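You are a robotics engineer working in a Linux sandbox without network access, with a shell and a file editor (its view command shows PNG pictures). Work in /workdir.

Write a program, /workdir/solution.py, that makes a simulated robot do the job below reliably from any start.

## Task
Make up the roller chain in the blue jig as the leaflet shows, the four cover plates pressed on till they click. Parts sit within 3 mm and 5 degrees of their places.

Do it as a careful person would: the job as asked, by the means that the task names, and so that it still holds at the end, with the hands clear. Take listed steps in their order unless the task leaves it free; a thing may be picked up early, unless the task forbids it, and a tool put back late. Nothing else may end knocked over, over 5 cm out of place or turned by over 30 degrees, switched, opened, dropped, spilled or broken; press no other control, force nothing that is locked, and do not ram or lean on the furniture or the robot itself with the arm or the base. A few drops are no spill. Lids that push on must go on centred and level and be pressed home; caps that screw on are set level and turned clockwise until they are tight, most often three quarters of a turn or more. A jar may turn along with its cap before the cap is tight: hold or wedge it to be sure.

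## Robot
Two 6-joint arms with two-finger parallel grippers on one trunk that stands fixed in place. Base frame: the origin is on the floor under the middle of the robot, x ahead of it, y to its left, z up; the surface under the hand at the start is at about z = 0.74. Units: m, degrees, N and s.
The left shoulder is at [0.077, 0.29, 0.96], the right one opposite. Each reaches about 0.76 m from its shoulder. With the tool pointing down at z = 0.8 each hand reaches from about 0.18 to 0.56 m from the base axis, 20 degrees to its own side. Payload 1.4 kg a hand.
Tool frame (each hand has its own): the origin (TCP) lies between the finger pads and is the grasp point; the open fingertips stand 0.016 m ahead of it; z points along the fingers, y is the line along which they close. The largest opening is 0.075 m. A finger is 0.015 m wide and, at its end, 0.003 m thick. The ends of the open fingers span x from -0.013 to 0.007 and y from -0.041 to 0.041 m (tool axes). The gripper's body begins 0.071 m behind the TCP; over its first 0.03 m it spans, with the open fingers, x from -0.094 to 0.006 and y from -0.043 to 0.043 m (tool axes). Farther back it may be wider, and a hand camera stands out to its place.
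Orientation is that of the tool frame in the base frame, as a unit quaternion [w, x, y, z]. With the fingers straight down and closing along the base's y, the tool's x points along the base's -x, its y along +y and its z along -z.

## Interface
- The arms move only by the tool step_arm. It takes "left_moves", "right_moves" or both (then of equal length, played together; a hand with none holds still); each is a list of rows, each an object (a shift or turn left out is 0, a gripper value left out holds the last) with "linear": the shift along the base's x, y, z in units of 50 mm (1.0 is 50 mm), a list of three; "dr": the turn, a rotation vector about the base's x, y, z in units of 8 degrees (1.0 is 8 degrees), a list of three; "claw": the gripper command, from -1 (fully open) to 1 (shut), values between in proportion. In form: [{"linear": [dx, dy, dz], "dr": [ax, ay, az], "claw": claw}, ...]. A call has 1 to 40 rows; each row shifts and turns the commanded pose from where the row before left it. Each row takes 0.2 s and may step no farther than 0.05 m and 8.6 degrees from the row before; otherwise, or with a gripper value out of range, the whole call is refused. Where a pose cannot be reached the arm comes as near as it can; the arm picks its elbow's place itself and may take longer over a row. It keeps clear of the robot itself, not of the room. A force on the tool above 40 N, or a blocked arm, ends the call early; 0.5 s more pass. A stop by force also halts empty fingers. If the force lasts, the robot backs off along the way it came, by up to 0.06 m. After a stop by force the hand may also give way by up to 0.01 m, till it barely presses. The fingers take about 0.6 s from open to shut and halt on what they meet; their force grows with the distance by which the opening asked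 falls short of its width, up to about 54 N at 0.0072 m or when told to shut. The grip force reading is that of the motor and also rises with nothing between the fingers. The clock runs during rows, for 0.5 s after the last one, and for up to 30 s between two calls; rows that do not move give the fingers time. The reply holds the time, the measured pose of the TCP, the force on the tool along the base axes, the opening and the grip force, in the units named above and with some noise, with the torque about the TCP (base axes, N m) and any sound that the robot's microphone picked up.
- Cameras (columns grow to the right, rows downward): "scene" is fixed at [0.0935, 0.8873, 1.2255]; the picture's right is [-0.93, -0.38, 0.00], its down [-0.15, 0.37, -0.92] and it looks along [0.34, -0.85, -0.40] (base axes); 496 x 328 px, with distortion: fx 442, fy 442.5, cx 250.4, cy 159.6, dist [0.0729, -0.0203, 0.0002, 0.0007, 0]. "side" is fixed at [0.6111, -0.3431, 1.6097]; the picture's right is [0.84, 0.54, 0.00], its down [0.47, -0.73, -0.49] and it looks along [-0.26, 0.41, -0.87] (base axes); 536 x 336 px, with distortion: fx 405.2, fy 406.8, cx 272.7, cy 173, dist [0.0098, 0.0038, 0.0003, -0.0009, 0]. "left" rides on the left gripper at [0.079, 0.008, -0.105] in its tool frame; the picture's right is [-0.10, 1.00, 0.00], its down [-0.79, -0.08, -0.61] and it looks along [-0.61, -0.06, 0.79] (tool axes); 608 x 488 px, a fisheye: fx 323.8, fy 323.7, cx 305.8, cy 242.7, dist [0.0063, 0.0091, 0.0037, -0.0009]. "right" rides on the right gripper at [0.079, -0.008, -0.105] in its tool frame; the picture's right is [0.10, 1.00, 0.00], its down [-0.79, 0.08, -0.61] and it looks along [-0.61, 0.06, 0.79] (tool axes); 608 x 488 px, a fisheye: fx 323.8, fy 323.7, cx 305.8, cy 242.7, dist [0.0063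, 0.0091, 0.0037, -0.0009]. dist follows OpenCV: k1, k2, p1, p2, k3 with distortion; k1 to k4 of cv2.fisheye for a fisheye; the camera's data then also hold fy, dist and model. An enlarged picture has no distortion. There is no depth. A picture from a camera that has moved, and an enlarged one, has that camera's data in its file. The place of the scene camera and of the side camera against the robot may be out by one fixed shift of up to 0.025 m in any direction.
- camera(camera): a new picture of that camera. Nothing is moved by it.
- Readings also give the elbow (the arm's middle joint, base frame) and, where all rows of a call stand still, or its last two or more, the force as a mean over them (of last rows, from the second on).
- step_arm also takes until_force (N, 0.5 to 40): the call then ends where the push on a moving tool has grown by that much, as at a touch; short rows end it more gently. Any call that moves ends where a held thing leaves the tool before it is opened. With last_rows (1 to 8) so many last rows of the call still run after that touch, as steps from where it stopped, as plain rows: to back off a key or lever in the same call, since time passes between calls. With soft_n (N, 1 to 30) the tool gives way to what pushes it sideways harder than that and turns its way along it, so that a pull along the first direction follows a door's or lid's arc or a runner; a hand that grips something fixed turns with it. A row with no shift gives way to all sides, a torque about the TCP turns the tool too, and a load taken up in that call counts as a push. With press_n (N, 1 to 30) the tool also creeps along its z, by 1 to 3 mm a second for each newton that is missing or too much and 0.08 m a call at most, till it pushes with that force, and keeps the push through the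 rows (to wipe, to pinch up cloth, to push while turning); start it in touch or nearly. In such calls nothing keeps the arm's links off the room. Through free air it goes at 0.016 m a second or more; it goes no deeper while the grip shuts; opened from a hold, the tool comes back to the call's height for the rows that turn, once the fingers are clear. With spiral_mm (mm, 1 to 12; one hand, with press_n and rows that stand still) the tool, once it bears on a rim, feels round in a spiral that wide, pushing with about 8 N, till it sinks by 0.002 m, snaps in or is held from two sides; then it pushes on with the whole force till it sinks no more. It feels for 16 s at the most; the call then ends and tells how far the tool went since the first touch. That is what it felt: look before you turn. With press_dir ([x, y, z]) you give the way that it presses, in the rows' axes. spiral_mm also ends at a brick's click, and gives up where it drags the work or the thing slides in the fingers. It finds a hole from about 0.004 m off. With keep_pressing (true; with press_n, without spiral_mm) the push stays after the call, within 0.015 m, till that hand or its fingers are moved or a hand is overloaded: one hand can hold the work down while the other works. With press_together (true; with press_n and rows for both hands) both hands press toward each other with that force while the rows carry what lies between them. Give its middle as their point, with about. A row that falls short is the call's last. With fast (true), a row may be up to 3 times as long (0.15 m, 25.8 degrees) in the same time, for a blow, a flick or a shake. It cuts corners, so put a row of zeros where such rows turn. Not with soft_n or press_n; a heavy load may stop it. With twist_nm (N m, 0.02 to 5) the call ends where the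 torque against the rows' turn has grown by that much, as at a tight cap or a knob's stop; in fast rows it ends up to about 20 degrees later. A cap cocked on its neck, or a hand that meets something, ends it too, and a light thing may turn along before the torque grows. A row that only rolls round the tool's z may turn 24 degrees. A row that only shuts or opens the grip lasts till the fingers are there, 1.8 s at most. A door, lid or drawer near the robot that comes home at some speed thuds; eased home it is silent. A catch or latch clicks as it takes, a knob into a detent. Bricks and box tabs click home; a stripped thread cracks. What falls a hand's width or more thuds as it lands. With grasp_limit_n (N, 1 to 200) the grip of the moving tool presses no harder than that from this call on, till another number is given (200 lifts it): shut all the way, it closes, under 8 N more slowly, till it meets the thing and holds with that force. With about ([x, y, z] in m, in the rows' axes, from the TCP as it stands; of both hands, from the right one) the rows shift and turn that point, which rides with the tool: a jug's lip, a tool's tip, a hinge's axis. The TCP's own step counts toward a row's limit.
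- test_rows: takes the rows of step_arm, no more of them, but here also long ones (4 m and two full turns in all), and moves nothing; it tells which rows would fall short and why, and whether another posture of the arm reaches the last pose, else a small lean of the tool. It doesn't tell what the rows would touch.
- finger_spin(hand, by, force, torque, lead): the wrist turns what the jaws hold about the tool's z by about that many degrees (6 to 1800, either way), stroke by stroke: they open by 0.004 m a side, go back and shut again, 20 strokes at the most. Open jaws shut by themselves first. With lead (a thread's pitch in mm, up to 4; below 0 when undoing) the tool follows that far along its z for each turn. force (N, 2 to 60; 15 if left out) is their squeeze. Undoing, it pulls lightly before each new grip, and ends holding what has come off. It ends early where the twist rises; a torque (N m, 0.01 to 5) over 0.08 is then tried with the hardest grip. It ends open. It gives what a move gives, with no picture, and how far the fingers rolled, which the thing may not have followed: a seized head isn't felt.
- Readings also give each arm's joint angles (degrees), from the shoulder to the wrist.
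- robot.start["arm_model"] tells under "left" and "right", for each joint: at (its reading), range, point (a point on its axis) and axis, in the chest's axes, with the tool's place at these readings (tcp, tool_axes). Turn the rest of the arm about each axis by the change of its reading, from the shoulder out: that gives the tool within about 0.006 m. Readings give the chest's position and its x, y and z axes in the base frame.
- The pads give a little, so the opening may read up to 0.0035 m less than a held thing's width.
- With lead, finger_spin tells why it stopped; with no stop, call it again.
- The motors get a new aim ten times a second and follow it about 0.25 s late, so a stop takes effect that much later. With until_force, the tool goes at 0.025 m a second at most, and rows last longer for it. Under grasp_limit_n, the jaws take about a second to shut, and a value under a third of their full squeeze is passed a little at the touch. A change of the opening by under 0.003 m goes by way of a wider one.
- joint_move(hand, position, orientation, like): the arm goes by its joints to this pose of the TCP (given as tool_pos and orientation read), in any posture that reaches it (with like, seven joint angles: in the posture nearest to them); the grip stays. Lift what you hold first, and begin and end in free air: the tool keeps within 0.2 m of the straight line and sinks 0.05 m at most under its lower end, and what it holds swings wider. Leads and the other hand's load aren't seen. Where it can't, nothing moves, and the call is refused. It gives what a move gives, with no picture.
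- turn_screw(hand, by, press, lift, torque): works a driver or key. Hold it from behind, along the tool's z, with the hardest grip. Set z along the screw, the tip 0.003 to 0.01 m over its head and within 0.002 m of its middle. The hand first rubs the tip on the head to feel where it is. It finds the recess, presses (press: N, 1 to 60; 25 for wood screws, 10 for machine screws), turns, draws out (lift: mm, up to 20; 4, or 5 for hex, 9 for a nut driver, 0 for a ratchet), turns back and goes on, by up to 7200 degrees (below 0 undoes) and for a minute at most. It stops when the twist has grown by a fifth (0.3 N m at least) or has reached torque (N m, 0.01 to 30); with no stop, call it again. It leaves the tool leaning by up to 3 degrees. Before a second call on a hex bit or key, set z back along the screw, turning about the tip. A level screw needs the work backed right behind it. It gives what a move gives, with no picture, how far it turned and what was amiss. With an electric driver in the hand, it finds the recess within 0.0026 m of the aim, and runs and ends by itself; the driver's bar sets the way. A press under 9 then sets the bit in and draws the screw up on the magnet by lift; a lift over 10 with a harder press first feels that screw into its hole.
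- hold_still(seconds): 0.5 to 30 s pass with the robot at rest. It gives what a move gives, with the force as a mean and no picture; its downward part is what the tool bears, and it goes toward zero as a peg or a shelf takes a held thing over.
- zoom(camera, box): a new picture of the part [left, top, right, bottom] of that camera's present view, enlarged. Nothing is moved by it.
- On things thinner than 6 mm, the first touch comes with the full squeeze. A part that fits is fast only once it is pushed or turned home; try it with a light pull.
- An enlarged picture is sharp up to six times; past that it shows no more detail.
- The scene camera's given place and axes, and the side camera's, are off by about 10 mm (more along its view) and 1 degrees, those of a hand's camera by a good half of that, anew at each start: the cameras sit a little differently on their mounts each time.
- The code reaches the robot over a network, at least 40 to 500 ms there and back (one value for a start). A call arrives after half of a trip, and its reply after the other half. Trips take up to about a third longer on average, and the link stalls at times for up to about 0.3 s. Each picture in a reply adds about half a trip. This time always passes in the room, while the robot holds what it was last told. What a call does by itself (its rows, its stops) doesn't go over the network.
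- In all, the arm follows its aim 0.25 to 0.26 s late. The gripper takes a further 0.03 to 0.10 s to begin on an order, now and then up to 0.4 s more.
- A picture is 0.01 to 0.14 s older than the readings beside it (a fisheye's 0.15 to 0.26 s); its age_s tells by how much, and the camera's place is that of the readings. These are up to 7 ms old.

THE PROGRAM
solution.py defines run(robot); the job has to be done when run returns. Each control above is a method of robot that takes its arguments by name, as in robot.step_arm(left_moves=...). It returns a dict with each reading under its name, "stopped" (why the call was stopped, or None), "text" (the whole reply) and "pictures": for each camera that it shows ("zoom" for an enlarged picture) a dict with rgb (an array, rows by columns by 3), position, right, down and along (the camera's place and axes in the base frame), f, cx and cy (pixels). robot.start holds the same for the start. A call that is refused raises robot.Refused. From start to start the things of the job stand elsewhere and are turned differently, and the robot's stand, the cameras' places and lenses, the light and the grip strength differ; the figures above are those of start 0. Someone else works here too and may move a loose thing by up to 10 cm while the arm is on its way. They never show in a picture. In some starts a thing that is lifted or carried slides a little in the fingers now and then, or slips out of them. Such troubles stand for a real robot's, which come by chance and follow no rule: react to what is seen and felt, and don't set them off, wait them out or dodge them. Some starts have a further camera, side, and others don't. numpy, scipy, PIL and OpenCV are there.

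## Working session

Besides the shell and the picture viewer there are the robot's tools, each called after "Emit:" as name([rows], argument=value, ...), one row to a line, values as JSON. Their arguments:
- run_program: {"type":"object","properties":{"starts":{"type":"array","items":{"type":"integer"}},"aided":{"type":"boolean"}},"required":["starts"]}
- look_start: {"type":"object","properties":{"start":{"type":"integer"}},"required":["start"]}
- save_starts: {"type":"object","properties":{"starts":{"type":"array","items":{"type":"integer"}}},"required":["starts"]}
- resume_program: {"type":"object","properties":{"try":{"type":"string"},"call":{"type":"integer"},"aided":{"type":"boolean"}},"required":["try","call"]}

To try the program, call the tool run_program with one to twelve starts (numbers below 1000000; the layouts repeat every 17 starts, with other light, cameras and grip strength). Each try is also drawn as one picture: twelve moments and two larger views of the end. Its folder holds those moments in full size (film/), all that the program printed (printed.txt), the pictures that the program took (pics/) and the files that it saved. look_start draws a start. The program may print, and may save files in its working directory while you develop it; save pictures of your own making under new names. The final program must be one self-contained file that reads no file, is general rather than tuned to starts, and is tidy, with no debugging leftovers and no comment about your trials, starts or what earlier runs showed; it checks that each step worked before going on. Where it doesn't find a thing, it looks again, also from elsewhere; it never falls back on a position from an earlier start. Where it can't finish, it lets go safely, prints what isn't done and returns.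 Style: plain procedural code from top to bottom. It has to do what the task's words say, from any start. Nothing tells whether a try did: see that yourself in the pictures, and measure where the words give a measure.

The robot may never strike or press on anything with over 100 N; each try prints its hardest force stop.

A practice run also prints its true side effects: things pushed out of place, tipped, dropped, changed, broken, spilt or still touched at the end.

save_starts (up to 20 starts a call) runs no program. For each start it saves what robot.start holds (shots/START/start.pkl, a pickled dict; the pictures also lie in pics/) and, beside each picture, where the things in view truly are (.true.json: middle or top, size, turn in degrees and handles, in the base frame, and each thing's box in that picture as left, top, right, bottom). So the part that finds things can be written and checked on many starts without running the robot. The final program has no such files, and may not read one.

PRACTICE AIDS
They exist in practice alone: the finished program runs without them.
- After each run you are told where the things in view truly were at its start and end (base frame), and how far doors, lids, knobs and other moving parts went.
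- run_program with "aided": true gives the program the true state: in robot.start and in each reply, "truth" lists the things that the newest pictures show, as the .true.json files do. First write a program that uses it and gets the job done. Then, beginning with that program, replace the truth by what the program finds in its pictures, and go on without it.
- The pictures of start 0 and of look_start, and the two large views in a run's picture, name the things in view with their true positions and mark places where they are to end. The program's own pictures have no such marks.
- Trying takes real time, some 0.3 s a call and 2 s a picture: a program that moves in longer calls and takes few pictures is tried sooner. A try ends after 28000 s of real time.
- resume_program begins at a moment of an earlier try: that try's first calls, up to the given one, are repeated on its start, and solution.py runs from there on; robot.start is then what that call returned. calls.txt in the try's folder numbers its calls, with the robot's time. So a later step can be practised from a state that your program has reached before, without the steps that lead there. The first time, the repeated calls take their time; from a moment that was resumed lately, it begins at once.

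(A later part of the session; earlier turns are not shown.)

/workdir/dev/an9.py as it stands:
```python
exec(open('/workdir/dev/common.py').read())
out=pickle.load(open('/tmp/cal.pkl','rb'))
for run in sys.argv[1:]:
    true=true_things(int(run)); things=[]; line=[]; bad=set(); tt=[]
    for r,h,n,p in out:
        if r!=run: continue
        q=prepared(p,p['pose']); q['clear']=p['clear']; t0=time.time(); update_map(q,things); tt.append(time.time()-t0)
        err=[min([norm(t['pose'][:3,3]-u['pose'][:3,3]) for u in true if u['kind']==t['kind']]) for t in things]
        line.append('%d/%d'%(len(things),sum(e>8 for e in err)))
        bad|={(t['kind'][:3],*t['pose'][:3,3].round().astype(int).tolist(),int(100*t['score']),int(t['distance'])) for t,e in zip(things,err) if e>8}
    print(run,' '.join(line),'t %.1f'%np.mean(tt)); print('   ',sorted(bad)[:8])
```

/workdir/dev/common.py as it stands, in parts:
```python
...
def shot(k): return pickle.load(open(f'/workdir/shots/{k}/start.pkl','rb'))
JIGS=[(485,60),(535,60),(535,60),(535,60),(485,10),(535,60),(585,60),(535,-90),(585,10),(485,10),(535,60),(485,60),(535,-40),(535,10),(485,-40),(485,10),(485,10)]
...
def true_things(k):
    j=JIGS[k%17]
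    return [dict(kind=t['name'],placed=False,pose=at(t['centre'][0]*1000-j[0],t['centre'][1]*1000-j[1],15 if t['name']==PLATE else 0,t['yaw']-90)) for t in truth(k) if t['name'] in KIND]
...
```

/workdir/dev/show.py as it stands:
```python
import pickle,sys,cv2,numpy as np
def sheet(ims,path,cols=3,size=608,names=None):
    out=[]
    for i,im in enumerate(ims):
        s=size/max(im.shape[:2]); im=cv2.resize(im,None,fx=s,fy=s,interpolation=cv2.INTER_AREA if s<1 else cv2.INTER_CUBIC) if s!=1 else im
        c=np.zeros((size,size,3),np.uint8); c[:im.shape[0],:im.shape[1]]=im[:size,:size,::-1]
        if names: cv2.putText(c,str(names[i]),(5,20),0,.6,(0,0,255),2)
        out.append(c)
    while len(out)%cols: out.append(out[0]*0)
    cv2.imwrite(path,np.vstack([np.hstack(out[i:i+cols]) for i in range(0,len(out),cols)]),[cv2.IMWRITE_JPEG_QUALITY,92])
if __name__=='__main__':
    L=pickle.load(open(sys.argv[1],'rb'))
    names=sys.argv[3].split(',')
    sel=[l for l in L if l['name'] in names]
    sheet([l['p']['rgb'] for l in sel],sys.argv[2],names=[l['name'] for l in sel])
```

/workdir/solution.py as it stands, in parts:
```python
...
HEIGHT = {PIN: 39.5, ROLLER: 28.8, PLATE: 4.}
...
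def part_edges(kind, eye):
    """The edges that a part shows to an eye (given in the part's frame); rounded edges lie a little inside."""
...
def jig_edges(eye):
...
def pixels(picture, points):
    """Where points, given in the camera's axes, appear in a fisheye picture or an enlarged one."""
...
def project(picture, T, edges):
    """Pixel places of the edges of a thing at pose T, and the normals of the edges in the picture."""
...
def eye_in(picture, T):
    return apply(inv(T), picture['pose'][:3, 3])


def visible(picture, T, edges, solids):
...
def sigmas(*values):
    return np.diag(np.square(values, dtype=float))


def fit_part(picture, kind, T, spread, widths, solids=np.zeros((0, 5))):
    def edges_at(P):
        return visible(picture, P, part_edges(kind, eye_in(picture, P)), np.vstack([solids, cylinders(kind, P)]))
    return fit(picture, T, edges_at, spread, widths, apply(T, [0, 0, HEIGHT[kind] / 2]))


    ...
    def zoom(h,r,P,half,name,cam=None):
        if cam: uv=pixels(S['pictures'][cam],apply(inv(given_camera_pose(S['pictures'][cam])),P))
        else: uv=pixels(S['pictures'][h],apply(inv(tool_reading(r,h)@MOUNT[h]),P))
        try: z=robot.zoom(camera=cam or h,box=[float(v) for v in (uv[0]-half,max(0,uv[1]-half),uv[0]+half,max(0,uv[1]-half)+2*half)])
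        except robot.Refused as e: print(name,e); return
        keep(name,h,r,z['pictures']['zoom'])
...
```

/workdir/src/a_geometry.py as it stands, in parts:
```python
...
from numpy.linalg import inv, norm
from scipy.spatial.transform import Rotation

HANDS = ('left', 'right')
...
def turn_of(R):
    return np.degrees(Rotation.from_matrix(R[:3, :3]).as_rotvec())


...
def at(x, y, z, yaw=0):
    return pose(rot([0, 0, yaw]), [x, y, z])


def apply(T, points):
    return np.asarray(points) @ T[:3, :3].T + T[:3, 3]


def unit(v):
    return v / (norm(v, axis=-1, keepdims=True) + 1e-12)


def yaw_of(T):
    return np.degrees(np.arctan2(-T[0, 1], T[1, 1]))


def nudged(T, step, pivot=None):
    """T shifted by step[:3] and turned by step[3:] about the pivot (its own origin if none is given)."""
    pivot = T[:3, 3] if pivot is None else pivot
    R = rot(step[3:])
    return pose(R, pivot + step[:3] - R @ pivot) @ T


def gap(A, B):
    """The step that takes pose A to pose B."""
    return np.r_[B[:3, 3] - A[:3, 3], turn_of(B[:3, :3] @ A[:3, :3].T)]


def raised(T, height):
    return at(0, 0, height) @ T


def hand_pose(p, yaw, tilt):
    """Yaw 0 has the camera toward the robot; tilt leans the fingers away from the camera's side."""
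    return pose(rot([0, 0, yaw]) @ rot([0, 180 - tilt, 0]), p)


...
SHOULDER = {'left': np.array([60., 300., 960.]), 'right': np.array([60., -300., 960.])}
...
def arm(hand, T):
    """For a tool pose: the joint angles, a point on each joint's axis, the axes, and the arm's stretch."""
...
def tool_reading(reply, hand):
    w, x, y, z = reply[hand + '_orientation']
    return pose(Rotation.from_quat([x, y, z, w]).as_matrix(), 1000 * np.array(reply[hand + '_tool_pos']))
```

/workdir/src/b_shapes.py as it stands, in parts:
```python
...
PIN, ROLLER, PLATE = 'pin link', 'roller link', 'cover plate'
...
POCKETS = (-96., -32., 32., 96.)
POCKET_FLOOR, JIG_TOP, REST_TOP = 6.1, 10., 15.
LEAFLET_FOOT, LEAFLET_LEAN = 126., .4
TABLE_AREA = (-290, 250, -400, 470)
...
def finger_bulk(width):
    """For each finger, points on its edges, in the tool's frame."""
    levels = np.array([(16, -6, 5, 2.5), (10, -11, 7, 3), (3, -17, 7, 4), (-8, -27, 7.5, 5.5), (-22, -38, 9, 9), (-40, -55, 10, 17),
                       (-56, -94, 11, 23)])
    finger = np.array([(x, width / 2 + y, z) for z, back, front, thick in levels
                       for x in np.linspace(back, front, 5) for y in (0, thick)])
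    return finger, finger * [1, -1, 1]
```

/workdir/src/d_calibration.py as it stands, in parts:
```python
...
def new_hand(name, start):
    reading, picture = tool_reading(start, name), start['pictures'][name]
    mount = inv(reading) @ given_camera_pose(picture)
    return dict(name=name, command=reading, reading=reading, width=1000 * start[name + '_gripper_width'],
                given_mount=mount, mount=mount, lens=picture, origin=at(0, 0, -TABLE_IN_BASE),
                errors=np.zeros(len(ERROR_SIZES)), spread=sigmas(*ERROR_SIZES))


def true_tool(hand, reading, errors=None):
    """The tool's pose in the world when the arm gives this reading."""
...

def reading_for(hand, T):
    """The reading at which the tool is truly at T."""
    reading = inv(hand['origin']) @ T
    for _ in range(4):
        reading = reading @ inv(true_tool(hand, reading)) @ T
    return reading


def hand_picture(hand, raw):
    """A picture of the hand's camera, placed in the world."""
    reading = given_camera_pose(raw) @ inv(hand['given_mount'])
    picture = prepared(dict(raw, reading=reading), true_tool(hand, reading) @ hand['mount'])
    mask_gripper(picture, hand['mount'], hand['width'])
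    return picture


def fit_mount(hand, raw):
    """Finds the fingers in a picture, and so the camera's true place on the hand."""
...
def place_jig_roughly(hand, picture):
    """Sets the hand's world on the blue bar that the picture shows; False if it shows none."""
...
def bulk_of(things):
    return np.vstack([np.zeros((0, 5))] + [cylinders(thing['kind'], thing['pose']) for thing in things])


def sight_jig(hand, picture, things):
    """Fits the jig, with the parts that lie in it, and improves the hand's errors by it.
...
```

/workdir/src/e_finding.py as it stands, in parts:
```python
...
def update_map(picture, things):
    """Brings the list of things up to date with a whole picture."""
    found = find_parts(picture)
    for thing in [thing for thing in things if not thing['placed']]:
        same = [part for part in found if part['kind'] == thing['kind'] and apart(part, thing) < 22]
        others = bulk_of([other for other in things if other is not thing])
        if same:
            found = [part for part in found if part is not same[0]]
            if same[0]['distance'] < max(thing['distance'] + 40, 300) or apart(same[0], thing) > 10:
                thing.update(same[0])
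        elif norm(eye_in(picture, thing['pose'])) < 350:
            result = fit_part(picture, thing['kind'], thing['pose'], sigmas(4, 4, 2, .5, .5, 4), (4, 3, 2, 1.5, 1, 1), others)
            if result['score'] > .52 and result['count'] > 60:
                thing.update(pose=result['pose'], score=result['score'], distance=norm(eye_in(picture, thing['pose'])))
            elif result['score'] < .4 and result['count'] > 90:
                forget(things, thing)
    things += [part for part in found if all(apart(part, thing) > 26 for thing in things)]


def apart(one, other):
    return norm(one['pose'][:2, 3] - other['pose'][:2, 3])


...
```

```bash
cd /workdir; sed -i 's/line=\[\]/LN=[]/; s/line.append/LN.append/; s/join(line)/join(LN)/' dev/an9.py
export OMP_NUM_THREADS=1 OPENBLAS_NUM_THREADS=1; python3 dev/an9.py 2 6 > dev/o1.txt 2>&1 & python3 dev/an9.py 17 14 > dev/o2.txt 2>&1; wait; cat dev/o1.txt dev/o2.txt | cut -c1-400 | tail -20
```

```text
2 8/0 9/0 9/0 9/0 9/0 12/1 12/1 12/1 12/1 12/1 12/1 13/0 13/0 13/0 13/0 13/0 13/0 13/0 13/0 13/0 t 1.7
    [('cov', 17, -243, 2, 53, 394)]
6 8/0 8/0 8/0 8/0 8/0 9/0 10/0 10/0 10/0 10/0 11/0 13/0 13/0 13/0 13/0 13/0 13/0 13/0 13/0 13/0 t 1.7
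    []
17 7/0 7/0 9/0 9/0 9/0 11/0 11/0 11/0 11/0 11/0 12/0 13/0 13/0 13/0 13/0 13/0 13/1 13/1 13/1 13/1 t 1.6
    [('pin', 135, 354, 0, 54, 502)]
14 7/0 7/0 8/0 8/0 9/0 9/0 9/0 9/0 9/0 9/0 10/0 13/0 13/0 13/0 13/0 13/0 13/0 13/0 13/0 13/0 t 1.6
    []
```

```bash
cd /workdir; python3 - <<'E'
s=open('src/e_finding.py').read()
s=s.replace("> 550:","> 490:")
s=s.replace("if same[0]['distance'] < max(thing['distance'] + 40, 300) or apart(same[0], thing) > 10:","if same[0]['distance'] < max(thing['distance'] + 40, 320):")
open('src/e_finding.py','w').write(s)
s=open('src/d_calibration.py').read()
s=s.replace('''def reading_for(hand, T):
    """The reading at which the tool is truly at T."""
    reading = inv(hand['origin']) @ T
    for _ in range(4):''','''def reading_for(hand, T, rounds=4):
    """The reading at which the tool is truly at T."""
    reading = inv(hand['origin']) @ T
    for _ in range(rounds):''')
s=s.replace("return dict(name=name, command=reading, reading=reading,","return dict(name=name, reading=reading,")
open('src/d_calibration.py','w').write(s)
E
cat > src/f_planning.py <<'E'


# ---------------------------------------------------------------- choosing grips
# A grip is the tool's pose in the part's frame. Parts go into the jig gripped by their two ends. One that can't be
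# taken so, or not by a hand that reaches its place, is first set down somewhere handier.

OPEN = 75.
PAD = np.array([(-10, -22), (-10, 10), (-6, 16), (5, 16), (7, 10), (8, -22)])
GRIP_LEVELS = {PIN: (22., 31.), ROLLER: (18., 26.4), PLATE: (-3., 2.)}
GRIP_WIDTHS = {PIN: (42.3, 10.3), ROLLER: (58., 26.), PLATE: (58., 26.)}
JOINT_RANGES = np.array([(-170, 170), (-88, 118), (2, 175), (-88, 88), (-88, 88), (-118, 118)])
FULL_STRETCH = 513.
DETOUR = 40.


def pad_pose(tilt, tips, contact):
    """The tool with its lowest point at the height `tips`, and the pads centred on the origin at the height `contact`."""
    T = hand_pose([0, 0, 0], 0, tilt)
    pad = apply(T, np.c_[PAD[:, 0], 0 * PAD[:, 0], PAD[:, 1]])
    pad[:, 2] -= (lowest := pad[:, 2].min())
    level = contact - tips
    ends = [a[0] + (b[0] - a[0]) * (level - a[2]) / (b[2] - a[2])
            for a, b in zip(pad, np.roll(pad, -1, 0)) if (a[2] > level) != (b[2] > level)]
    return at(-np.mean(ends), 0, tips - lowest) @ T


def end_grips(kind, on_table, tilts=range(5, 50, 5)):
    """Grips that close on a part's two ends; a plate that lies on the table is taken with the very tips."""
    levels = (0., 2.5) if kind == PLATE and on_table else GRIP_LEVELS[kind]
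    return [dict(tool=at(0, 0, 0, flip) @ pad_pose(tilt, *levels), width=GRIP_WIDTHS[kind][0], tilt=tilt, flip=flip)
            for tilt in tilts for flip in (0, 180)]


def all_grips(kind, on_table):
    """The end grips, grips across one end, and for far parts steeply leaning ones that hold it higher up."""
    grips = end_grips(kind, on_table)
    if kind == PLATE:
        return grips
    for tilt in (5, 15, 25, 35, 45, 52, 57, 61):
        tips, contact = np.array(GRIP_LEVELS[kind]) + (max(0, tilt - 50) * np.array([.6, .4]) if kind == PIN else 0)
        pad = pad_pose(tilt, tips, contact)
        if tilt > 50:
            grips += [dict(tool=at(0, 0, 0, flip) @ pad, width=GRIP_WIDTHS[kind][0], tilt=tilt) for flip in (0, 180)]
        grips += [dict(tool=at(0, end, 0, yaw + skew) @ pad, width=GRIP_WIDTHS[kind][1], tilt=tilt)
                  for end in (-16, 16) for yaw in (-90, 90) for skew in (-25, 0, 25)]
    return grips


def opening_for(grip):
    return min(OPEN, grip['width'] + 22)


def hand_bulk(opening):
    """Points on the fingers, the gripper's body, the camera and the wrist, in the tool's frame."""
    body = [(x, y, z) for x in (-94, -60, -25, 11) for y in (-50, -25, 0, 25, 50) for z in (-62, -100)]
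    camera = [(x, y, z) for x, z in ((50, -90), (68, -114), (90, -96), (107, -119)) for y in (-22, 0, 22)]
    wrist = [(-43 + x, y, z) for x, y in ((-42, 0), (42, 0), (0, -42), (0, 42)) for z in (-140, -200)]
    return np.vstack([*finger_bulk(opening), body, camera, wrist])


def leaflet_span(things):
    """How far the leaflet may reach to either side: it ends before any part that stands in line with it."""
    beside = np.array([thing['pose'][1, 3] for thing in things if thing['pose'][0, 3] > LEAFLET_FOOT - 20])
    return max([-310, *(beside[beside < 0] + 55)]), min([310, *(beside[beside > 0] - 55)])


def clearance(points, solids, span):
    """The least room that points coming down from above have to parts and the leaflet."""
    x, y, z = points.T
    rooms = [np.maximum(LEAFLET_FOOT + LEAFLET_LEAN * z - x, np.maximum(span[0] - y, y - span[1]))]
    if len(solids):
        beside = norm(points[:, None, :2] - solids[:, :2], axis=-1) - solids[:, 2]
        rooms.append(np.maximum(beside, z[:, None] - solids[:, 4]))
    return min(room.min() for room in rooms)


def strain(hand, T, grip, solids, span):
    """How awkward it is to work with this grip on a part at T; infinite where it can't be done."""
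    tool = T @ grip['tool']
    if arm(hand['name'], inv(hand['origin']) @ tool)[3] > FULL_STRETCH + 45:
        return np.inf
    joints, _, _, stretch = arm(hand['name'], reading_for(hand, tool, 1))
    play = np.minimum(joints - JOINT_RANGES[:, 0], JOINT_RANGES[:, 1] - joints).min()
    if stretch > FULL_STRETCH or play < 6:
        return np.inf
    points = apply(tool, hand_bulk(opening_for(grip)))
    x, y, z = points[points[:, 2] < 60].T
    over_jig = (abs(x) < 35) & (abs(y) < 185)
    behind_fingers = np.hypot(x - tool[0, 3], y - tool[1, 3]) > 70
    room = min(clearance(points, solids[norm(solids[:, :2] - T[:2, 3], axis=1) < 210], span),
               (z - 16 * over_jig + 3)[behind_fingers].min(initial=99))
    if room < 1:
        return np.inf
    return (max(0, stretch - 478) / 8) ** 2 + (max(0, 25 - play) / 6) ** 2 + (max(0, 11 - room) / 2) ** 2


def pick_costs(hands, thing, grips, things):
    """For each hand and each grip, the cost of taking or leaving a part where it is."""
    solids, span = bulk_of([other for other in things if other is not thing]), leaflet_span(things + [thing])
    return np.array([[strain(hand, thing['pose'], grip, solids, span) + ((grip['tilt'] - 12) / 16) ** 2
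                      for grip in grips] for hand in hands])


def place_costs(hands, kind, y, things):
    """For each hand and each end grip, the cost of putting a part into the jig; it goes in either way round."""
    solids, span = bulk_of([thing for thing in things if not thing['placed']]), leaflet_span(things)
    T = at(0, y, SEAT[kind] + LET_GO[kind])
    return np.repeat([[strain(hand, T, grip, solids, span) for grip in end_grips(kind, False)[::2]] for hand in hands], 2, 1)


def on_table(thing):
    return thing['pose'][2, 3] < REST_TOP / 2


def direct_plan(hands, thing, placing, things):
    """The cheapest way to take a part straight to a place with these costs: cost, hand, grip."""
    grips = end_grips(thing['kind'], on_table(thing))
    costs = pick_costs(hands, thing, grips, things) + placing
    i, j = np.unravel_index(costs.argmin(), costs.shape)
    return costs[i, j], hands[i], grips[j]


def detour_plan(hands, thing, placing, things):
    """The cheapest way to move a part to a free spot from which it can go straight on: cost, hand, grip, spot."""
    others = [other for other in things if other is not thing]
    solids, span, grips = bulk_of(others), leaflet_span(things), all_grips(thing['kind'], on_table(thing))
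    spots = np.array([(x, y) for x in range(-165, 91, 15) for y in range(-150, 331, 20) if abs(x) > 70 or y > 230])
    room = (norm(spots[:, None] - solids[:, :2], axis=-1) - solids[:, 2]).min(1)
    chosen = []
    for spot in spots[np.argsort(-room)][:(room > 40).sum()]:
        if len(chosen) < 14 and all(norm(spot - other) > 55 for other in chosen):
            chosen.append(spot)
    costs, best = pick_costs(hands, thing, grips, things), (np.inf, None, None, None)
    takes = [(i, j) for i in range(len(hands)) for j in np.argsort(costs[i])[:5] if costs[i, j] < np.inf]
    for T in (at(*spot, 0, yaw) for spot in chosen for yaw in range(-60, 61, 20)):
        leave, i, j, spot = min(((costs[i, j] + strain(hands[i], P, grips[j], solids, span), i, j, P)
                                 for i, j in takes for P in (T, T @ at(0, 0, 0, 180))),
                                key=lambda option: option[0], default=(np.inf, 0, 0, T))
        if leave < best[0]:
            cost = leave + direct_plan(hands, dict(thing, pose=spot), placing, others)[0]
            if cost < best[0]:
                best = cost, hands[i], grips[j], spot
    return best


def next_move(hands, kind, places, later, things):
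    """Shares the loose parts of a kind among the places; gives the part, place, hand, grip and any spot on the way."""
    parts = [thing for thing in things if thing['kind'] == kind and not thing['placed']]
    placing = [place_costs(hands, kind, y, things) for y in places + later]
    picking = [pick_costs(hands, part, end_grips(kind, on_table(part)), things) for part in parts]
    costs = np.array([[min((pick + place).min(), DETOUR) for place in placing] for pick in picking]).reshape(-1, len(placing))
    costs[:, :len(places)] -= 1000
    pairs = [(i, j) for i, j in zip(*linear_sum_assignment(costs)) if j < len(places)]
    for i, j in sorted(pairs, key=lambda pair: costs[pair]):
        cost, hand, grip = direct_plan(hands, parts[i], placing[j], things)
        if cost > DETOUR and (detour := detour_plan(hands, parts[i], placing[j], things))[0] < cost:
            return parts[i], places[j], *detour[1:]
        if cost < np.inf:
            return parts[i], places[j], hand, grip, None
    return None
E
python3 - <<'E'
s=open('/workdir/src/a_geometry.py').read()
s=s.replace("from scipy.spatial","from scipy.optimize import linear_sum_assignment\nfrom scipy.spatial")
open('/workdir/src/a_geometry.py','w').write(s)
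s=open('/workdir/src/b_shapes.py').read()
s=s.replace("LEAFLET_FOOT,","SEAT = {PIN: POCKET_FLOOR, ROLLER: 10., PLATE: 38.9}\nLET_GO = {PIN: 0., ROLLER: 13., PLATE: 5.}\nLEAFLET_FOOT,",1)
open('/workdir/src/b_shapes.py','w').write(s)
E
cat > dev/plan1.py <<'E'
exec(open('/workdir/dev/common.py').read())
STEPS=[(PIN,list(POCKETS),[]),(ROLLER,[-64.,0.,64.],[-128.,128.]),(ROLLER,[-128.,128.],[]),(PLATE,list(POCKETS),[])]
for k in map(int,sys.argv[1:]):
    S=shot(k); hands=[new_hand(h,S) for h in HANDS]; things=true_things(k); t0=time.time(); out=[]
    for h in hands: h['origin']=at(-JIGS[k][0],-JIGS[k][1],-740)
    for kind,places,later in STEPS:
        places=list(places); n=0
        while places and n<12:
            n+=1; m=next_move(hands,kind,places,later,things)
            if m is None: out.append('FAIL %s %s'%(kind,places)); break
            t,y,h,g,spot=m; so=bulk_of([o for o in things if o is not t]); sp=leaflet_span(things); c=strain(h,t['pose'],g,so,sp)
            if spot is None:
                out.append('%s%d%s%d:%d+%d'%(kind[0],y,h['name'][0].upper(),g['tilt'],c,place_costs([h],kind,y,things)[0,2*(g['tilt']//5-1)])); t.update(pose=at(0,y,SEAT[kind]),placed=True); places.remove(y)
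            else:
                out.append('[%s%s%d w%d %d+%d (%d,%d)->(%d,%d)]'%(kind[0],h['name'][0].upper(),g['tilt'],g['width'],c,strain(h,spot,g,so,sp),*t['pose'][:2,3],*spot[:2,3])); t['pose']=spot
    print(k,JIGS[k],'%.0fs'%(time.time()-t0),' '.join(out),flush=True)
E
export OMP_NUM_THREADS=1 OPENBLAS_NUM_THREADS=1; python3 dev/plan1.py 0 1 2 3 4 5 6 7 > dev/o1.txt 2>&1 & python3 dev/plan1.py 8 9 10 11 12 13 14 15 16 > dev/o2.txt 2>&1; wait; cat dev/o1.txt dev/o2.txt | cut -c1-600 | tail -20
```

```text
0 (485, 60) 2s p32L10:0+0 p96L10:0+0 p-32L20:0+0 p-96L30:2+0 r0L10:0+0 r64L10:0+0 r-64L20:0+0 r-128R10:0+0 r128L10:0+0 c-96R15:0+0 c-32R25:0+0 c32R35:0+0 c96L45:11+0
1 (535, 60) 4s p96L15:0+0 p32L20:0+0 p-32L25:0+0 [pL25 w10 0+0 (78,367)->(-165,90)] p-96R25:0+0 r64L20:0+0 r-64L45:1+0 r0R45:12+0 r128L10:0+0 r-128R20:0+0 c-96R25:0+0 c-32R35:0+0 c32R45:0+1 [cR10 w58 0+0 (-77,-265)->(-165,-130)] c96L15:0+0
2 (535, 60) 5s p96L15:0+0 p32L20:0+0 p-32L25:0+0 [pL25 w10 0+0 (93,258)->(-165,50)] p-96R25:0+0 r64L15:0+0 r0L25:0+0 r-64R40:2+0 r128L10:0+0 r-128R20:0+0 c-96R25:0+0 c-32R35:0+0 c32R45:0+1 [cR25 w58 0+0 (63,-207)->(-165,30)] c96L15:0+0
3 (535, 60) 2s p96L15:0+0 p32L20:0+0 p-32L25:0+0 p-96L40:0+0 r64L15:0+0 r0L20:0+0 r-64L30:0+0 r128L10:0+0 r-128R20:0+0 c-96R25:0+0 c-32R35:0+0 c32R45:0+1 [cR10 w58 0+0 (-109,-285)->(-165,-130)] c96L15:0+0
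4 (485, 10) 3s p96L10:0+0 p32L15:0+0 p-32L30:0+0 [pL45 w10 0+0 (175,244)->(-165,-90)] p-96R10:0+0 r64L10:0+0 r-64R10:0+0 r0L25:0+0 r128L10:0+0 r-128R5:0+0 c-96R10:0+0 c-32R15:0+0 c32R25:0+0 c96R40:0+0
5 (535, 60) 2s p96L15:0+0 p32L20:0+0 p-32L25:0+0 p-96L40:0+0 r64L15:0+0 r0L20:0+0 r-64R40:0+0 r128L10:0+0 r-128R20:0+0 c-96R25:0+0 c-32R35:0+0 c32R45:0+1 [cR10 w58 0+0 (-100,-279)->(-165,-130)] c96L15:0+0
6 (585, 60) 3s p96L25:0+0 p32L30:0+0 p-32L35:0+0 p-96L45:0+0 r64L25:0+0 r0L30:0+0 [rR45 w26 0+0 (102,-264)->(-165,150)] r-64R40:0+0 r128L20:0+0 r-128R30:0+0 c-96R35:0+0 c-32R45:0+0 [cR10 w58 0+0 (-42,-265)->(-165,-130)] c96L25:0+0 [cR25 w58 0+0 (15,-260)->(-165,30)] c32L30:0+0
7 (535, -90) 3s p-32R15:0+0 p96L30:0+0 p32L40:0+0 p-96R45:1+0 r-64R15:0+0 r0R20:0+0 r64R45:2+0 r-128R10:0+0 [rL52 w26 0+0 (169,317)->(-165,330)] r128L25:0+0 c-96R10:0+0 c-32R15:0+0 c32R20:0+0 c96R30:0+0
8 (585, 10) 2s p96L25:0+0 p32L35:0+0 p-32L45:0+0 FAIL pin link [-96.0] r64L30:0+0 r-64R35:0+0 r0R45:17+0 r128L25:0+0 r-128R25:0+0 c-96R30:0+0 c-32R35:0+0 c32R45:0+1 [cR25 w58 0+0 (22,-234)->(-165,-30)] c96L25:0+0
9 (485, 10) 5s p96L10:0+0 p32L15:0+0 p-32L20:0+0 p-96L35:0+0 r-64R10:0+0 r64L10:0+0 [rL25 w26 0+0 (123,323)->(-165,330)] r0R30:0+0 r128L10:0+0 [rR45 w26 0+0 (171,-279)->(-165,30)] r-128R10:0+0 c-96R10:0+0 c-32R15:0+0 c32R25:0+0 c96R40:0+0
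10 (535, 60) 1s p96L15:0+0 p32L20:0+0 p-32L25:0+0 p-96L35:0+0 r64L15:0+0 r-64L40:0+0 r0L45:0+0 r128L10:0+0 r-128R20:0+0 c-96R25:0+0 c-32R35:0+0 c32R45:0+1 c96L45:14+0
11 (485, 60) 2s p32L10:0+0 p96L10:0+0 p-32L15:0+0 p-96L25:0+0 r64L10:0+0 r0L10:0+0 r-64R20:0+0 r-128R10:0+0 r128L10:0+0 c-96R15:0+0 c-32R25:0+0 c32R35:0+0 c96R45:0+14
12 (535, -40) 3s p-96R15:0+0 p96L20:0+0 p32L30:0+0 [pL52 w10 0+0 (200,226)->(-165,50)] p-32R20:0+0 r-64R15:0+0 r0R25:0+0 r64L35:0+0 r-128R10:0+0 r128L20:0+0 c-96R15:0+0 c-32R20:0+0 c32R30:0+0 c96R40:0+0
13 (535, 10) 3s p96L15:0+0 p32L25:0+0 p-32L35:0+0 p-96L45:0+0 r64L20:0+0 r0L35:8+0 [rL45 w26 0+0 (152,271)->(-165,150)] r-64R25:0+0 r128L15:0+0 r-128R15:0+0 c-96R20:0+0 c-32R25:0+0 c32R35:0+0 c96R45:0+5
14 (485, -40) 1s p96L10:0+0 p-96R10:0+0 p32L20:0+0 p-32L30:0+0 r-64R10:0+0 r0R15:0+0 r64R45:0+0 r128L10:0+0 r-128R20:0+0 c-96R10:0+0 c-32R10:0+0 c32R20:0+0 c96R30:0+0
15 (485, 10) 4s p96L10:0+0 p32L15:0+0 p-32L20:0+0 [pL25 w10 0+0 (136,221)->(-75,-150)] p-96R10:0+0 r-64R10:0+0 r64L10:0+0 r0L30:0+0 r128L10:0+0 r-128R20:0+0 c-96R10:0+0 c-32R15:0+0 c32R25:0+0 c96R40:0+0
16 (485, 10) 2s p96L10:0+0 p32L20:0+0 p-32L20:0+0 p-96R25:0+0 r64L10:0+0 r-64R10:0+0 r0L20:0+0 r128L10:0+0 r-128R10:0+0 c-96R10:0+0 c-32R15:0+0 c32R25:0+0 c96R40:0+0
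```

```bash
cd /workdir; python3 - <<'E'
s=open('src/f_planning.py').read()
s=s.replace("for x in range(-165, 91, 15)","for x in range(-150, 91, 15)")
s=s.replace('''        if leave < best[0]:
''','''        leave += norm(spot[:2, 3] - thing['pose'][:2, 3]) / 200
        if leave < best[0]:
''')
open('src/f_planning.py','w').write(s)
s=open('src/e_finding.py').read()
s=s.replace("                thing.update(same[0])\n","                thing.update(same[0], pose=same_way(same[0]['pose'], thing['pose']))\n")
s=s.replace("def apart(one",'''def same_way(T, other):
    """Of a part's pose and that pose turned end for end, the one nearer to the other."""
    return T if T[:3, 1] @ other[:3, 1] > 0 else T @ at(0, 0, 0, 180)


def apart(one''')
open('src/e_finding.py','w').write(s)
s=open('src/a_geometry.py').read()
s=s.replace("def nudged(",'''def tilt_of(T):
    return np.degrees(np.arctan2(-T[2, 0], -T[2, 2]))


def nudged(''',1)
open('src/a_geometry.py','w').write(s)
E
cat > src/g_moving.py <<'E'


# ---------------------------------------------------------------- moving and looking

STILL = np.zeros(6)
TRAVEL_HEIGHT = 100.
SURVEY = (((350, 130, 980), -10, 22), ((480, 280, 940), 0, 25), ((380, 300, 940), 0, 5))


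def tool(hand):
    return true_tool(hand, hand['reading'])


def send(robot, hand, steps, opening=None, **options):
    """Plays steps, given in the base's axes, on one hand."""
    claw = {} if opening is None else {'claw': 1 - 2 * opening / OPEN}
    rows = [{'linear': (step[:3] / 50).tolist(), 'dr': (step[3:] / 8).tolist(), **claw} for step in steps]
    for first in range(0, len(rows), 40):
        reply = robot.step_arm(**{hand['name'] + '_moves': rows[first:first + 40]}, **options)
        hand.update(reading=tool_reading(reply, hand['name']), width=1000 * reply[hand['name'] + '_gripper_width'])
        if reply['stopped']:
            break
    return reply


def within_reach(hand, reading):
    """A reading drawn in toward the shoulder as far as the arm needs."""
    for _ in range(4):
        excess = max(0, arm(hand['name'], reading)[3] - FULL_STRETCH)
        reading = at(*excess * unit((SHOULDER[hand['name']] - reading[:3, 3]) * [1, 1, 0])) @ reading
    return reading


def move(robot, hand, poses, opening=None, pace=35., **options):
    """Leads the tool through poses in the world, with a short rest at each."""
    steps, here = [], hand['reading']
    for T in poses:
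        start, whole = here, gap(here, reading_for(hand, T))
        count = int(max(norm(whole[:3]) / pace, norm(whole[3:]) / 7)) + 1
        for k in range(1, count + 1):
            there = within_reach(hand, nudged(start, whole * k / count))
            steps, here = steps + [gap(here, there)], there
        steps.append(STILL)
    return send(robot, hand, steps, opening, **options)


def miss(step):
    """The size of a step for a thing as large as a link."""
    return norm(step * [1, 1, .6, .4, .4, .5])


def steer(robot, hand, T, tolerance=.8, tries=6):
    """The joints stick and sag: corrects the move till the tool has come to T."""
    for _ in range(tries):
        if miss(gap(tool(hand), T)) < tolerance:
            return True
        if move(robot, hand, [T], pace=15.)['stopped']:
            break
    return miss(gap(tool(hand), T)) < tolerance


def travel(robot, hand, T, opening=None):
    """Goes up, across above all the parts and in front of the leaflet, and down to T."""
    here = tool(hand)
    up, over = [raised(P, max(0, TRAVEL_HEIGHT - P[2, 3])) for P in (here, T)]
    out, back = [at(min(0, 70 - P[0, 3]) * (abs(up[1, 3] - over[1, 3]) > 25), 0, 0) @ P for P in (up, over)]
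    middle = hand_pose((out[:3, 3] + back[:3, 3]) / 2, (yaw_of(up) + yaw_of(over)) / 2, (tilt_of(up) + tilt_of(over)) / 2)
    path = [up, out] + [middle] * int(abs(yaw_of(up) - yaw_of(over)) > 90) + [back, over, T]
    return move(robot, hand, [P for before, P in zip([here] + path, path) if miss(gap(before, P)) > 1e-3] or [T], opening)


def mirrored(hand, place, yaw, tilt):
    """The world's pose for one that is given for the left hand in the base's frame."""
    side = 1 if hand['name'] == 'left' else -1
    return true_tool(hand, hand_pose(np.array(place) * [1, side, 1], yaw * side, tilt))


def park(robot, hand):
    T = mirrored(hand, (270, 400, 940), 0, 0)
    if norm(gap(tool(hand), T)[:3]) > 30:
        travel(robot, hand, T)


def whole_picture(robot, hand):
    return hand_picture(hand, robot.camera(camera=hand['name'])['pictures'][hand['name']])


def close_picture(robot, hand, point, half=135):
    """An enlarged picture round a point of the world."""
    uv = pixels(hand['lens'], apply(inv(tool(hand) @ hand['mount']), point))
    u, v = np.clip(uv, half, np.array(hand['lens']['rgb'].shape[1::-1]) - half).tolist()
    reply = robot.zoom(camera=hand['name'], box=[u - half, v - half, u + half, v + half])
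    return hand_picture(hand, reply['pictures']['zoom'])


def look(robot, hand, things):
    """Looks round from where the hand is, and brings the hand's errors and the list of things up to date."""
    picture = whole_picture(robot, hand)
    if not hand['found_jig'] and place_jig_roughly(hand, picture):
        hand['found_jig'] = True
    if hand['found_jig']:
        sight_jig(hand, picture, things)
        update_map(picture, things)


def survey(robot, hands, things):
    for hand, other in zip(hands, hands[::-1]):
        park(robot, other)
        for view in SURVEY:
            travel(robot, hand, mirrored(hand, *view), OPEN)
            look(robot, hand, things)
E
sed -i "s/errors=np.zeros(len(ERROR_SIZES)), spread=sigmas(\*ERROR_SIZES))/found_jig=False, errors=np.zeros(len(ERROR_SIZES)), spread=sigmas(*ERROR_SIZES))/" src/d_calibration.py
cat > src/h_handling.py <<'E'


# ---------------------------------------------------------------- handling the parts

ENTRY = {PIN: JIG_TOP, ROLLER: POCKET_FLOOR + HEIGHT[PIN], PLATE: POCKET_FLOOR + HEIGHT[PIN]}
FINE = (8, 5, 3, 2, 1.5, 1.2, 1.2)


def middle_of(thing):
    return apply(thing['pose'], [0, 0, HEIGHT[thing['kind']] / 2])


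def refit(picture, thing, things, spread, widths=FINE):
    """Corrects a thing's pose by a picture; False if the picture doesn't show it there."""
    solids = bulk_of([other for other in things if other is not thing])
    result = max((fit_part(picture, thing['kind'], thing['pose'], spread, widths[first:], solids) for first in (0, 2)),
                 key=lambda result: result['score'])
    if result['score'] > .45:
        thing['pose'] = result['pose']
    return result['score'] > .45


def take(robot, hand, thing, grip, things):
    """Picks up a loose part; False if it isn't where it was or the fingers don't get it."""
    planned = thing['pose']
    travel(robot, hand, raised(planned @ grip['tool'], 50), opening_for(grip))
    look(robot, hand, things)
    if all(other is not thing for other in things) or miss(gap(planned, thing['pose'])) > 12:
        return False
    for height in (25, 0, 0):
        steer(robot, hand, raised(thing['pose'] @ grip['tool'], height), 1.5 if height else 1.)
        if not refit(close_picture(robot, hand, middle_of(thing)), thing, things, sigmas(2, 2, 2, 1, 1, 2)):
            return False
        if miss(gap(tool(hand), thing['pose'] @ grip['tool'])) < 1.5:
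            break
    send(robot, hand, [STILL] * 4, 0.)
    if abs(hand['width'] - grip['width'] + 1.5) > 4:
        send(robot, hand, [STILL] * 3, opening_for(grip))
        return False
    hand['hold'] = inv(tool(hand)) @ thing['pose']
    return True


def sight_held(robot, hand, thing, things):
    """Measures the held part against the hand and against the jig. Gives the jig's pose as seen; None if the part is lost."""
    thing['pose'] = tool(hand) @ hand['hold']
    picture = close_picture(robot, hand, middle_of(thing) - [0, 0, 8])
    if not refit(picture, thing, things, sigmas(2, 2, 2, 3, 3, 3)):
        return None
    hand['hold'] = hand['mount'] @ inv(picture['pose']) @ thing['pose']
    jig = sight_jig(hand, picture, things)
    thing['pose'] = tool(hand) @ hand['hold']
    return np.eye(4) if jig is None else jig


def seat_of(kind, y, things):
    """Where a part belongs in the jig; one that goes on pins follows where these truly stand."""
    ends = np.array([[0, y - 16], [0, y + 16]], float)
    pins = [apply(thing['pose'], [0, end, HEIGHT[PIN]])[:2] for thing in things
            if thing['placed'] and thing['kind'] == PIN and kind != PIN for end in (-16, 16)]
    shifts = [[pin - end for pin in pins if norm(pin - end) < 6] for end in ends]
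    along = np.mean([shift[0][1] for shift in shifts if shift] or [0])
    a, b = [end + [shift[0][0] if shift else 0, along] for end, shift in zip(ends, shifts)]
    return at(*(a + b) / 2, SEAT[kind], np.degrees(np.arctan2(a[0] - b[0], b[1] - a[1])))


def line_up(robot, hand, thing, goal, things, tolerance, tries):
    """Steers the held part to a pose in the jig's frame, by sight. Gives the jig's pose as seen; None if the part is lost."""
    for _ in range(tries):
        jig = sight_held(robot, hand, thing, things)
        if jig is None or miss(gap(thing['pose'], jig @ goal)) < tolerance:
            break
        steer(robot, hand, jig @ goal @ inv(hand['hold']), .7 * tolerance)
    return jig


def let_go(robot, hand):
    send(robot, hand, [STILL] * 3, min(OPEN, hand['width'] + 8))
    move(robot, hand, [raised(tool(hand), 30)], pace=15.)


def put_in(robot, hand, thing, y, things):
    """Sets the held part into its place in the jig; False if it didn't get there."""
    kind = thing['kind']
    seat = same_way(seat_of(kind, y, things), hand_pose([0, 0, 0], 0, 0) @ hand['hold'])
    hover = raised(seat, ENTRY[kind] + 3 - SEAT[kind])
    travel(robot, hand, raised(hover, 15) @ inv(hand['hold']))
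    jig = sight_held(robot, hand, thing, things)
    if jig is None:
        return False
    steer(robot, hand, jig @ raised(hover, 2) @ inv(hand['hold']))
    jig = line_up(robot, hand, thing, hover, things, .8, 4)
    if jig is None:
        return False
    steer(robot, hand, jig @ raised(seat, LET_GO[kind] - 1) @ inv(hand['hold']), 1.2, 3)
    jig = sight_held(robot, hand, thing, things)
    let_go(robot, hand)
    return check_seated(robot, hand, thing, raised(seat, LET_GO[kind] * (kind == PLATE)), things)


def check_seated(robot, hand, thing, seat, things):
    """Measures a part that should lie in its seat, and marks it as placed if it does."""
    thing['pose'] = seat
    picture = close_picture(robot, hand, middle_of(thing))
    jig = sight_jig(hand, picture, things)
    picture['pose'] = inv(np.eye(4) if jig is None else jig) @ picture['pose']
    seen = refit(picture, thing, things, sigmas(1.5, 1.5, 2, 3, 3, 3))
    thing['placed'] = seen and miss(gap(thing['pose'], seat)) < 2.5
    return thing['placed']


def put_down(robot, hand, thing, spot, things):
    """Sets the held part down on a free spot of the table."""
    travel(robot, hand, raised(spot, 25) @ inv(hand['hold']))
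    if sight_held(robot, hand, thing, things) is None:
        return False
    steer(robot, hand, raised(spot, 5) @ inv(hand['hold']), 1.5)
    steer(robot, hand, raised(spot, -1) @ inv(hand['hold']), 1.5, 2)
    let_go(robot, hand)
    thing['pose'] = spot
    return True


def press(robot, hand, thing, things):
    """Presses a plate home with the shut fingertips."""
    seat = at(*thing['pose'][:2, 3], thing['pose'][2, 3] + HEIGHT[PLATE], yaw_of(tool(hand)))
    over = seat @ pad_pose(tilt_of(tool(hand)), 0, .3)
    send(robot, hand, [STILL] * 4, 0.)
    steer(robot, hand, raised(over, 4))
    close_picture(robot, hand, middle_of(thing))
    for force in (8, 15, 22, 30):
        reply = send(robot, hand, [STILL] * 10, press_n=force, press_dir=[0, 0, -1])
        close_picture(robot, hand, middle_of(thing))
        if 'click' in reply['text']:
            break
    move(robot, hand, [raised(tool(hand), 30)], pace=15.)
    send(robot, hand, [STILL] * 4, OPEN)
    return check_seated(robot, hand, thing, at(*seat[:2, 3], SEAT[PLATE], yaw_of(thing['pose'])), things)
E
cat > src/i_job.py <<'E'


# ---------------------------------------------------------------- the job

STEPS = ((PIN, POCKETS, ()), (ROLLER, (-64., 0., 64.), (-128., 128.)), (ROLLER, (-128., 128.), ()), (PLATE, POCKETS, ()))


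def run(robot):
    hands, things = [new_hand(name, robot.start) for name in HANDS], []
    for hand in hands:
        fit_mount(hand, hand['lens'])
    survey(robot, hands, things)
    for kind, places, later in STEPS:
        places, failures = list(places), 0
        while places and failures < 2:
            plan = next_move(hands, kind, places, list(later), things)
            if plan is None:
                failures += 1
                survey(robot, hands, things)
                continue
            thing, y, hand, grip, spot = plan
            park(robot, hands[hand is hands[0]])
            if not take(robot, hand, thing, grip, things):
                failures += 1
            elif spot is not None:
                put_down(robot, hand, thing, spot, things)
            elif put_in(robot, hand, thing, y, things):
                places.remove(y)
                if kind == PLATE:
                    press(robot, hand, thing, things)
            else:
                failures += 2
        if places:
            print('Not done:', kind, places)
            break
    for hand in hands:
        park(robot, hand)
E
cat > dev/dbg.py <<'E'


# ================================================================ development hooks
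import time as _time, pickle as _pickle, sys as _sys
np.set_printoptions(suppress=True,linewidth=200,precision=1,floatmode='fixed',sign=' ')
_S=dict(n=0,t=0,depth=0,robot=None,pic=None,ims=[],last=None,hands=None,things=None)
_out=open('log.txt','w')
def _log(*a): print('%4d %6.1f'%(_S['n'],_S['t']),'  '*_S['depth'],*a,file=_out,flush=True)
def _p(T): return '(%.1f %.1f %.1f|%.1f %.1f %.1f)'%(*T[:3,3],*turn_of(T@at(0,0,0,-yaw_of(T)))[:2],yaw_of(T))
class _Robot:
    def __init__(s,r): s.r=r; s.start=r.start; s.Refused=r.Refused
    def __getattr__(s,k):
        def f(**kw):
            rep=getattr(s.r,k)(**kw); _S['n']+=1; _S['t']=rep.get('time',_S['t'])
            odd=[l for l in rep.get('text','').split('\n') if l and not any(l.startswith(x) for x in ('time','left_','right_','chest','pic','It is shown'))]
            if k=='step_arm':
                h='left' if 'left_moves' in kw else 'right'; extra={a:b for a,b in kw.items() if 'moves' not in a}
                if rep['stopped'] or extra or any(w in rep['text'] for w in ('click','thud','sound','heard')): _log('!!',extra,rep['stopped'],odd,'F',rep[h+'_contact_force'],'w',rep[h+'_gripper_width'])
            return rep
        return f
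def _wrap(name,before=None,after=None):
    f=globals()[name]
    def g(*a,**k):
        if before: _log(name,before(*a,**k)); _S['depth']+=1
        r=f(*a,**k)
        if before: _S['depth']-=1
        if after:
            m=after(r,*a,**k)
            if m is not None: _log('<'+name,m)
        return r
    globals()[name]=g
def _dots(p,T,E,col):
    if 'im' not in p: p['im']=np.ascontiguousarray(p['rgb'][...,::-1]).copy(); p['n']=_S['n']
    if len(E):
        for q in project(p,T,E)[0]:
            if abs(q).max()<5000: cv2.circle(p['im'],tuple(np.round(q*16).astype(int).tolist()),12,col,-1,cv2.LINE_AA,4)
    cv2.imwrite('o%04d.jpg'%p['n'],p['im'],[cv2.IMWRITE_JPEG_QUALITY,80])
_fit=fit
def fit(*a,**k):
    r=_fit(*a,**k); _S.setdefault('sc',[]).append(r['score']); return r
def _scores(): s=_S.get('sc',[]); _S['sc']=[]; return ' '.join('%.2f'%x for x in s[-4:])
def _after_refit(r,p,thing,things,*a,**k):
    T=thing['pose']; _dots(p,T,visible(p,T,part_edges(thing['kind'],eye_in(p,T)),bulk_of(things)),(0,255,0) if r else (0,0,255))
    return '%s %s %s'%(r,_p(T),_scores())
def _after_jig(r,hand,p,things):
    if r is not None: _dots(p,r,visible(p,r,jig_edges(eye_in(p,r)),bulk_of(things)),(0,200,255))
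    return '%s %s'%(None if r is None else _p(r),_scores())
def _map(things): return ' '.join('%s%s(%d,%d,%d)'%(t['kind'][0],'*'*bool(t['placed']),*t['pose'][:3,3]) for t in sorted(things,key=lambda t:t['kind']))
_wrap('refit',None,_after_refit); _wrap('sight_jig',None,_after_jig)
_wrap('steer',None,lambda r,robot,hand,T,*a,**k:'%s miss %s'%(r,gap(tool(hand),T)))
_wrap('update_map',None,lambda r,p,things:(_scores(),_map(things))[1])
_wrap('survey',lambda *a:'')
_wrap('take',lambda robot,hand,thing,grip,things:'%s %s %s tilt %d width %d'%(hand['name'],thing['kind'],_p(thing['pose']),grip['tilt'],grip['width']),lambda r,robot,hand,*a:'%s width %.1f'%(r,hand['width']))
_wrap('sight_held',None,lambda r,robot,hand,thing,things:None if r is None else 'in jig %s hold %s'%(_p(inv(r)@thing['pose']),apply(hand['hold'],[0,0,0])))
for _n in ('put_in','put_down','press','check_seated'): _wrap(_n,lambda robot,hand,thing,x,*a:'%s %s'%(thing['kind'],_p(x) if isinstance(x,np.ndarray) else x if isinstance(x,float) else ''),lambda r,*a:r)
_nm=next_move
def next_move(hands,kind,places,later,things):
    _pickle.dump(dict(hands=[{k:v for k,v in h.items() if k!='lens'} for h in hands],lens=[{k:v for k,v in h['lens'].items() if k!='rgb'} for h in hands],things=things),open('state%04d.pkl'%_S['n'],'wb'))
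    return _nm(hands,kind,places,later,things)
_run=run
def run(robot):
    t0=_time.time(); _run(_Robot(robot)); print('calls',_S['n'],'sim',_S['t'],'real %.0f'%(_time.time()-t0),'cpu %.0f'%_time.process_time())
E
cat > build.sh <<'E'
#!/bin/sh
cd /workdir; cat src/[a-z]_*.py $@ > solution.py; python3 -c "import ast;ast.parse(open('solution.py').read())"; python3 -m pyflakes solution.py 2>/dev/null | head
E
chmod +x build.sh; ./build.sh dev/dbg.py
```

```text
(no output)
```

Emit:
run_program(starts=[14,16])

```text
start 14: the program ran to its end; ended at 128 s after 118 calls; force stops 0; side effects: none; picture: runs/010_start14/film.png
truly, at the start (base frame, m): pin link middle [0.41, 0.256, 0.76], turned -104.0 degrees; pin link middle [0.326, 0.192, 0.76], turned -160.0 degrees; pin link middle [0.339, -0.153, 0.76], turned 171.0 degrees; pin link middle [0.542, 0.122, 0.76], turned -85.0 degrees; roller link middle [0.396, -0.06, 0.754], turned -89.0 degrees; roller link middle [0.563, -0.191, 0.754], turned 98.0 degrees; roller link middle [0.559, -0.002, 0.754], turned 175.0 degrees; roller link middle [0.549, -0.087, 0.754], turned -44.0 degrees; roller link middle [0.423, -0.214, 0.754], turned -105.0 degrees; cover plate middle [0.38, -0.316, 0.757], turned -91.0 degrees; cover plate middle [0.438, -0.319, 0.757], turned -96.0 degrees; cover plate middle [0.495, -0.322, 0.757], turned -92.0 degrees; cover plate middle [0.553, -0.325, 0.757], turned -90.0 degrees; small thread die middle [0.39, 0.36, 0.745], turned -102.0 degrees; largest thread die middle [0.485, 0.355, 0.749], turned -80.0 degrees; cover plate rest middle [0.467, -0.321, 0.747], turned -3.0 degrees
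truly, at the end (base frame, m): pin link middle [0.486, 0.055, 0.767], turned -90.0 degrees; pin link middle [0.485, -0.009, 0.767], turned -90.0 degrees; pin link middle [0.339, -0.153, 0.76], turned 171.0 degrees; pin link middle [0.542, 0.122, 0.76], turned -85.0 degrees; roller link middle [0.396, -0.06, 0.754], turned -89.0 degrees; roller link middle [0.563, -0.191, 0.754], turned 98.0 degrees; roller link middle [0.559, -0.002, 0.754], turned 175.0 degrees; roller link middle [0.549, -0.087, 0.754], turned -44.0 degrees; roller link middle [0.423, -0.214, 0.754], turned -105.0 degrees; cover plate middle [0.38, -0.316, 0.757], turned -91.0 degrees; cover plate middle [0.438, -0.319, 0.757], turned -96.0 degrees; cover plate middle [0.495, -0.322, 0.757], turned -92.0 degrees; cover plate middle [0.553, -0.325, 0.757], turned -90.0 degrees; small thread die middle [0.39, 0.36, 0.745], turned -102.0 degrees; large thread die middle [0.415, 0.435, 0.747], turned -91.0 degrees; cover plate rest middle [0.467, -0.321, 0.747], turned -3.0 degrees
Not done: pin link [-96.0, -32.0]
calls 118 sim 127.6 real 182 cpu 12

start 16: the program ran to its end; ended at 84 s after 55 calls; force stops 0; side effects: none; picture: runs/010_start16/film.png
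truly, at the start (base frame, m): pin link middle [0.334, 0.211, 0.76], turned 110.0 degrees; pin link middle [0.55, 0.072, 0.76], turned -132.0 degrees; pin link middle [0.571, 0.355, 0.76], turned -131.0 degrees; pin link middle [0.56, -0.084, 0.76], turned -43.0 degrees; roller link middle [0.44, 0.091, 0.754], turned -94.0 degrees; roller link middle [0.548, 0.158, 0.754], turned 99.0 degrees; roller link middle [0.423, 0.198, 0.754], turned -52.0 degrees; roller link middle [0.384, 0.003, 0.754], turned 136.0 degrees; roller link middle [0.362, -0.146, 0.754], turned -81.0 degrees; cover plate middle [0.433, -0.234, 0.757], turned -78.0 degrees; cover plate middle [0.49, -0.224, 0.757], turned -83.0 degrees; cover plate middle [0.548, -0.214, 0.757], turned -79.0 degrees; cover plate middle [0.605, -0.204, 0.757], turned -77.0 degrees; cover plate rest middle [0.519, -0.219, 0.747], turned 10.0 degrees; small thread die middle [0.39, 0.41, 0.745], turned -102.0 degrees; leaflet middle [0.677, 0.055, 0.887], turned -89.0 degrees
truly, at the end (base frame, m): pin link middle [0.399, 0.262, 0.76], turned 110.0 degrees; pin link middle [0.55, 0.072, 0.76], turned -132.0 degrees; pin link middle [0.485, 0.041, 0.768], turned -90.0 degrees; pin link middle [0.56, -0.084, 0.76], turned -43.0 degrees; roller link middle [0.44, 0.091, 0.754], turned -94.0 degrees; roller link middle [0.548, 0.158, 0.754], turned 99.0 degrees; roller link middle [0.423, 0.198, 0.754], turned -52.0 degrees; roller link middle [0.384, 0.003, 0.754], turned 136.0 degrees; roller link middle [0.362, -0.146, 0.754], turned -81.0 degrees; cover plate middle [0.433, -0.234, 0.757], turned -78.0 degrees; cover plate middle [0.49, -0.224, 0.757], turned -83.0 degrees; cover plate middle [0.548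, -0.214, 0.757], turned -79.0 degrees; cover plate middle [0.605, -0.204, 0.757], turned -77.0 degrees; small thread die middle [0.39, 0.41, 0.745], turned -102.0 degrees; large thread die middle [0.415, 0.485, 0.747], turned -91.0 degrees; largest thread die middle [0.485, 0.405, 0.749], turned -80.0 degrees
Not done: pin link [-96.0, -32.0, 32.0, 96.0]
calls 55 sim 83.8 real 109 cpu 16
```

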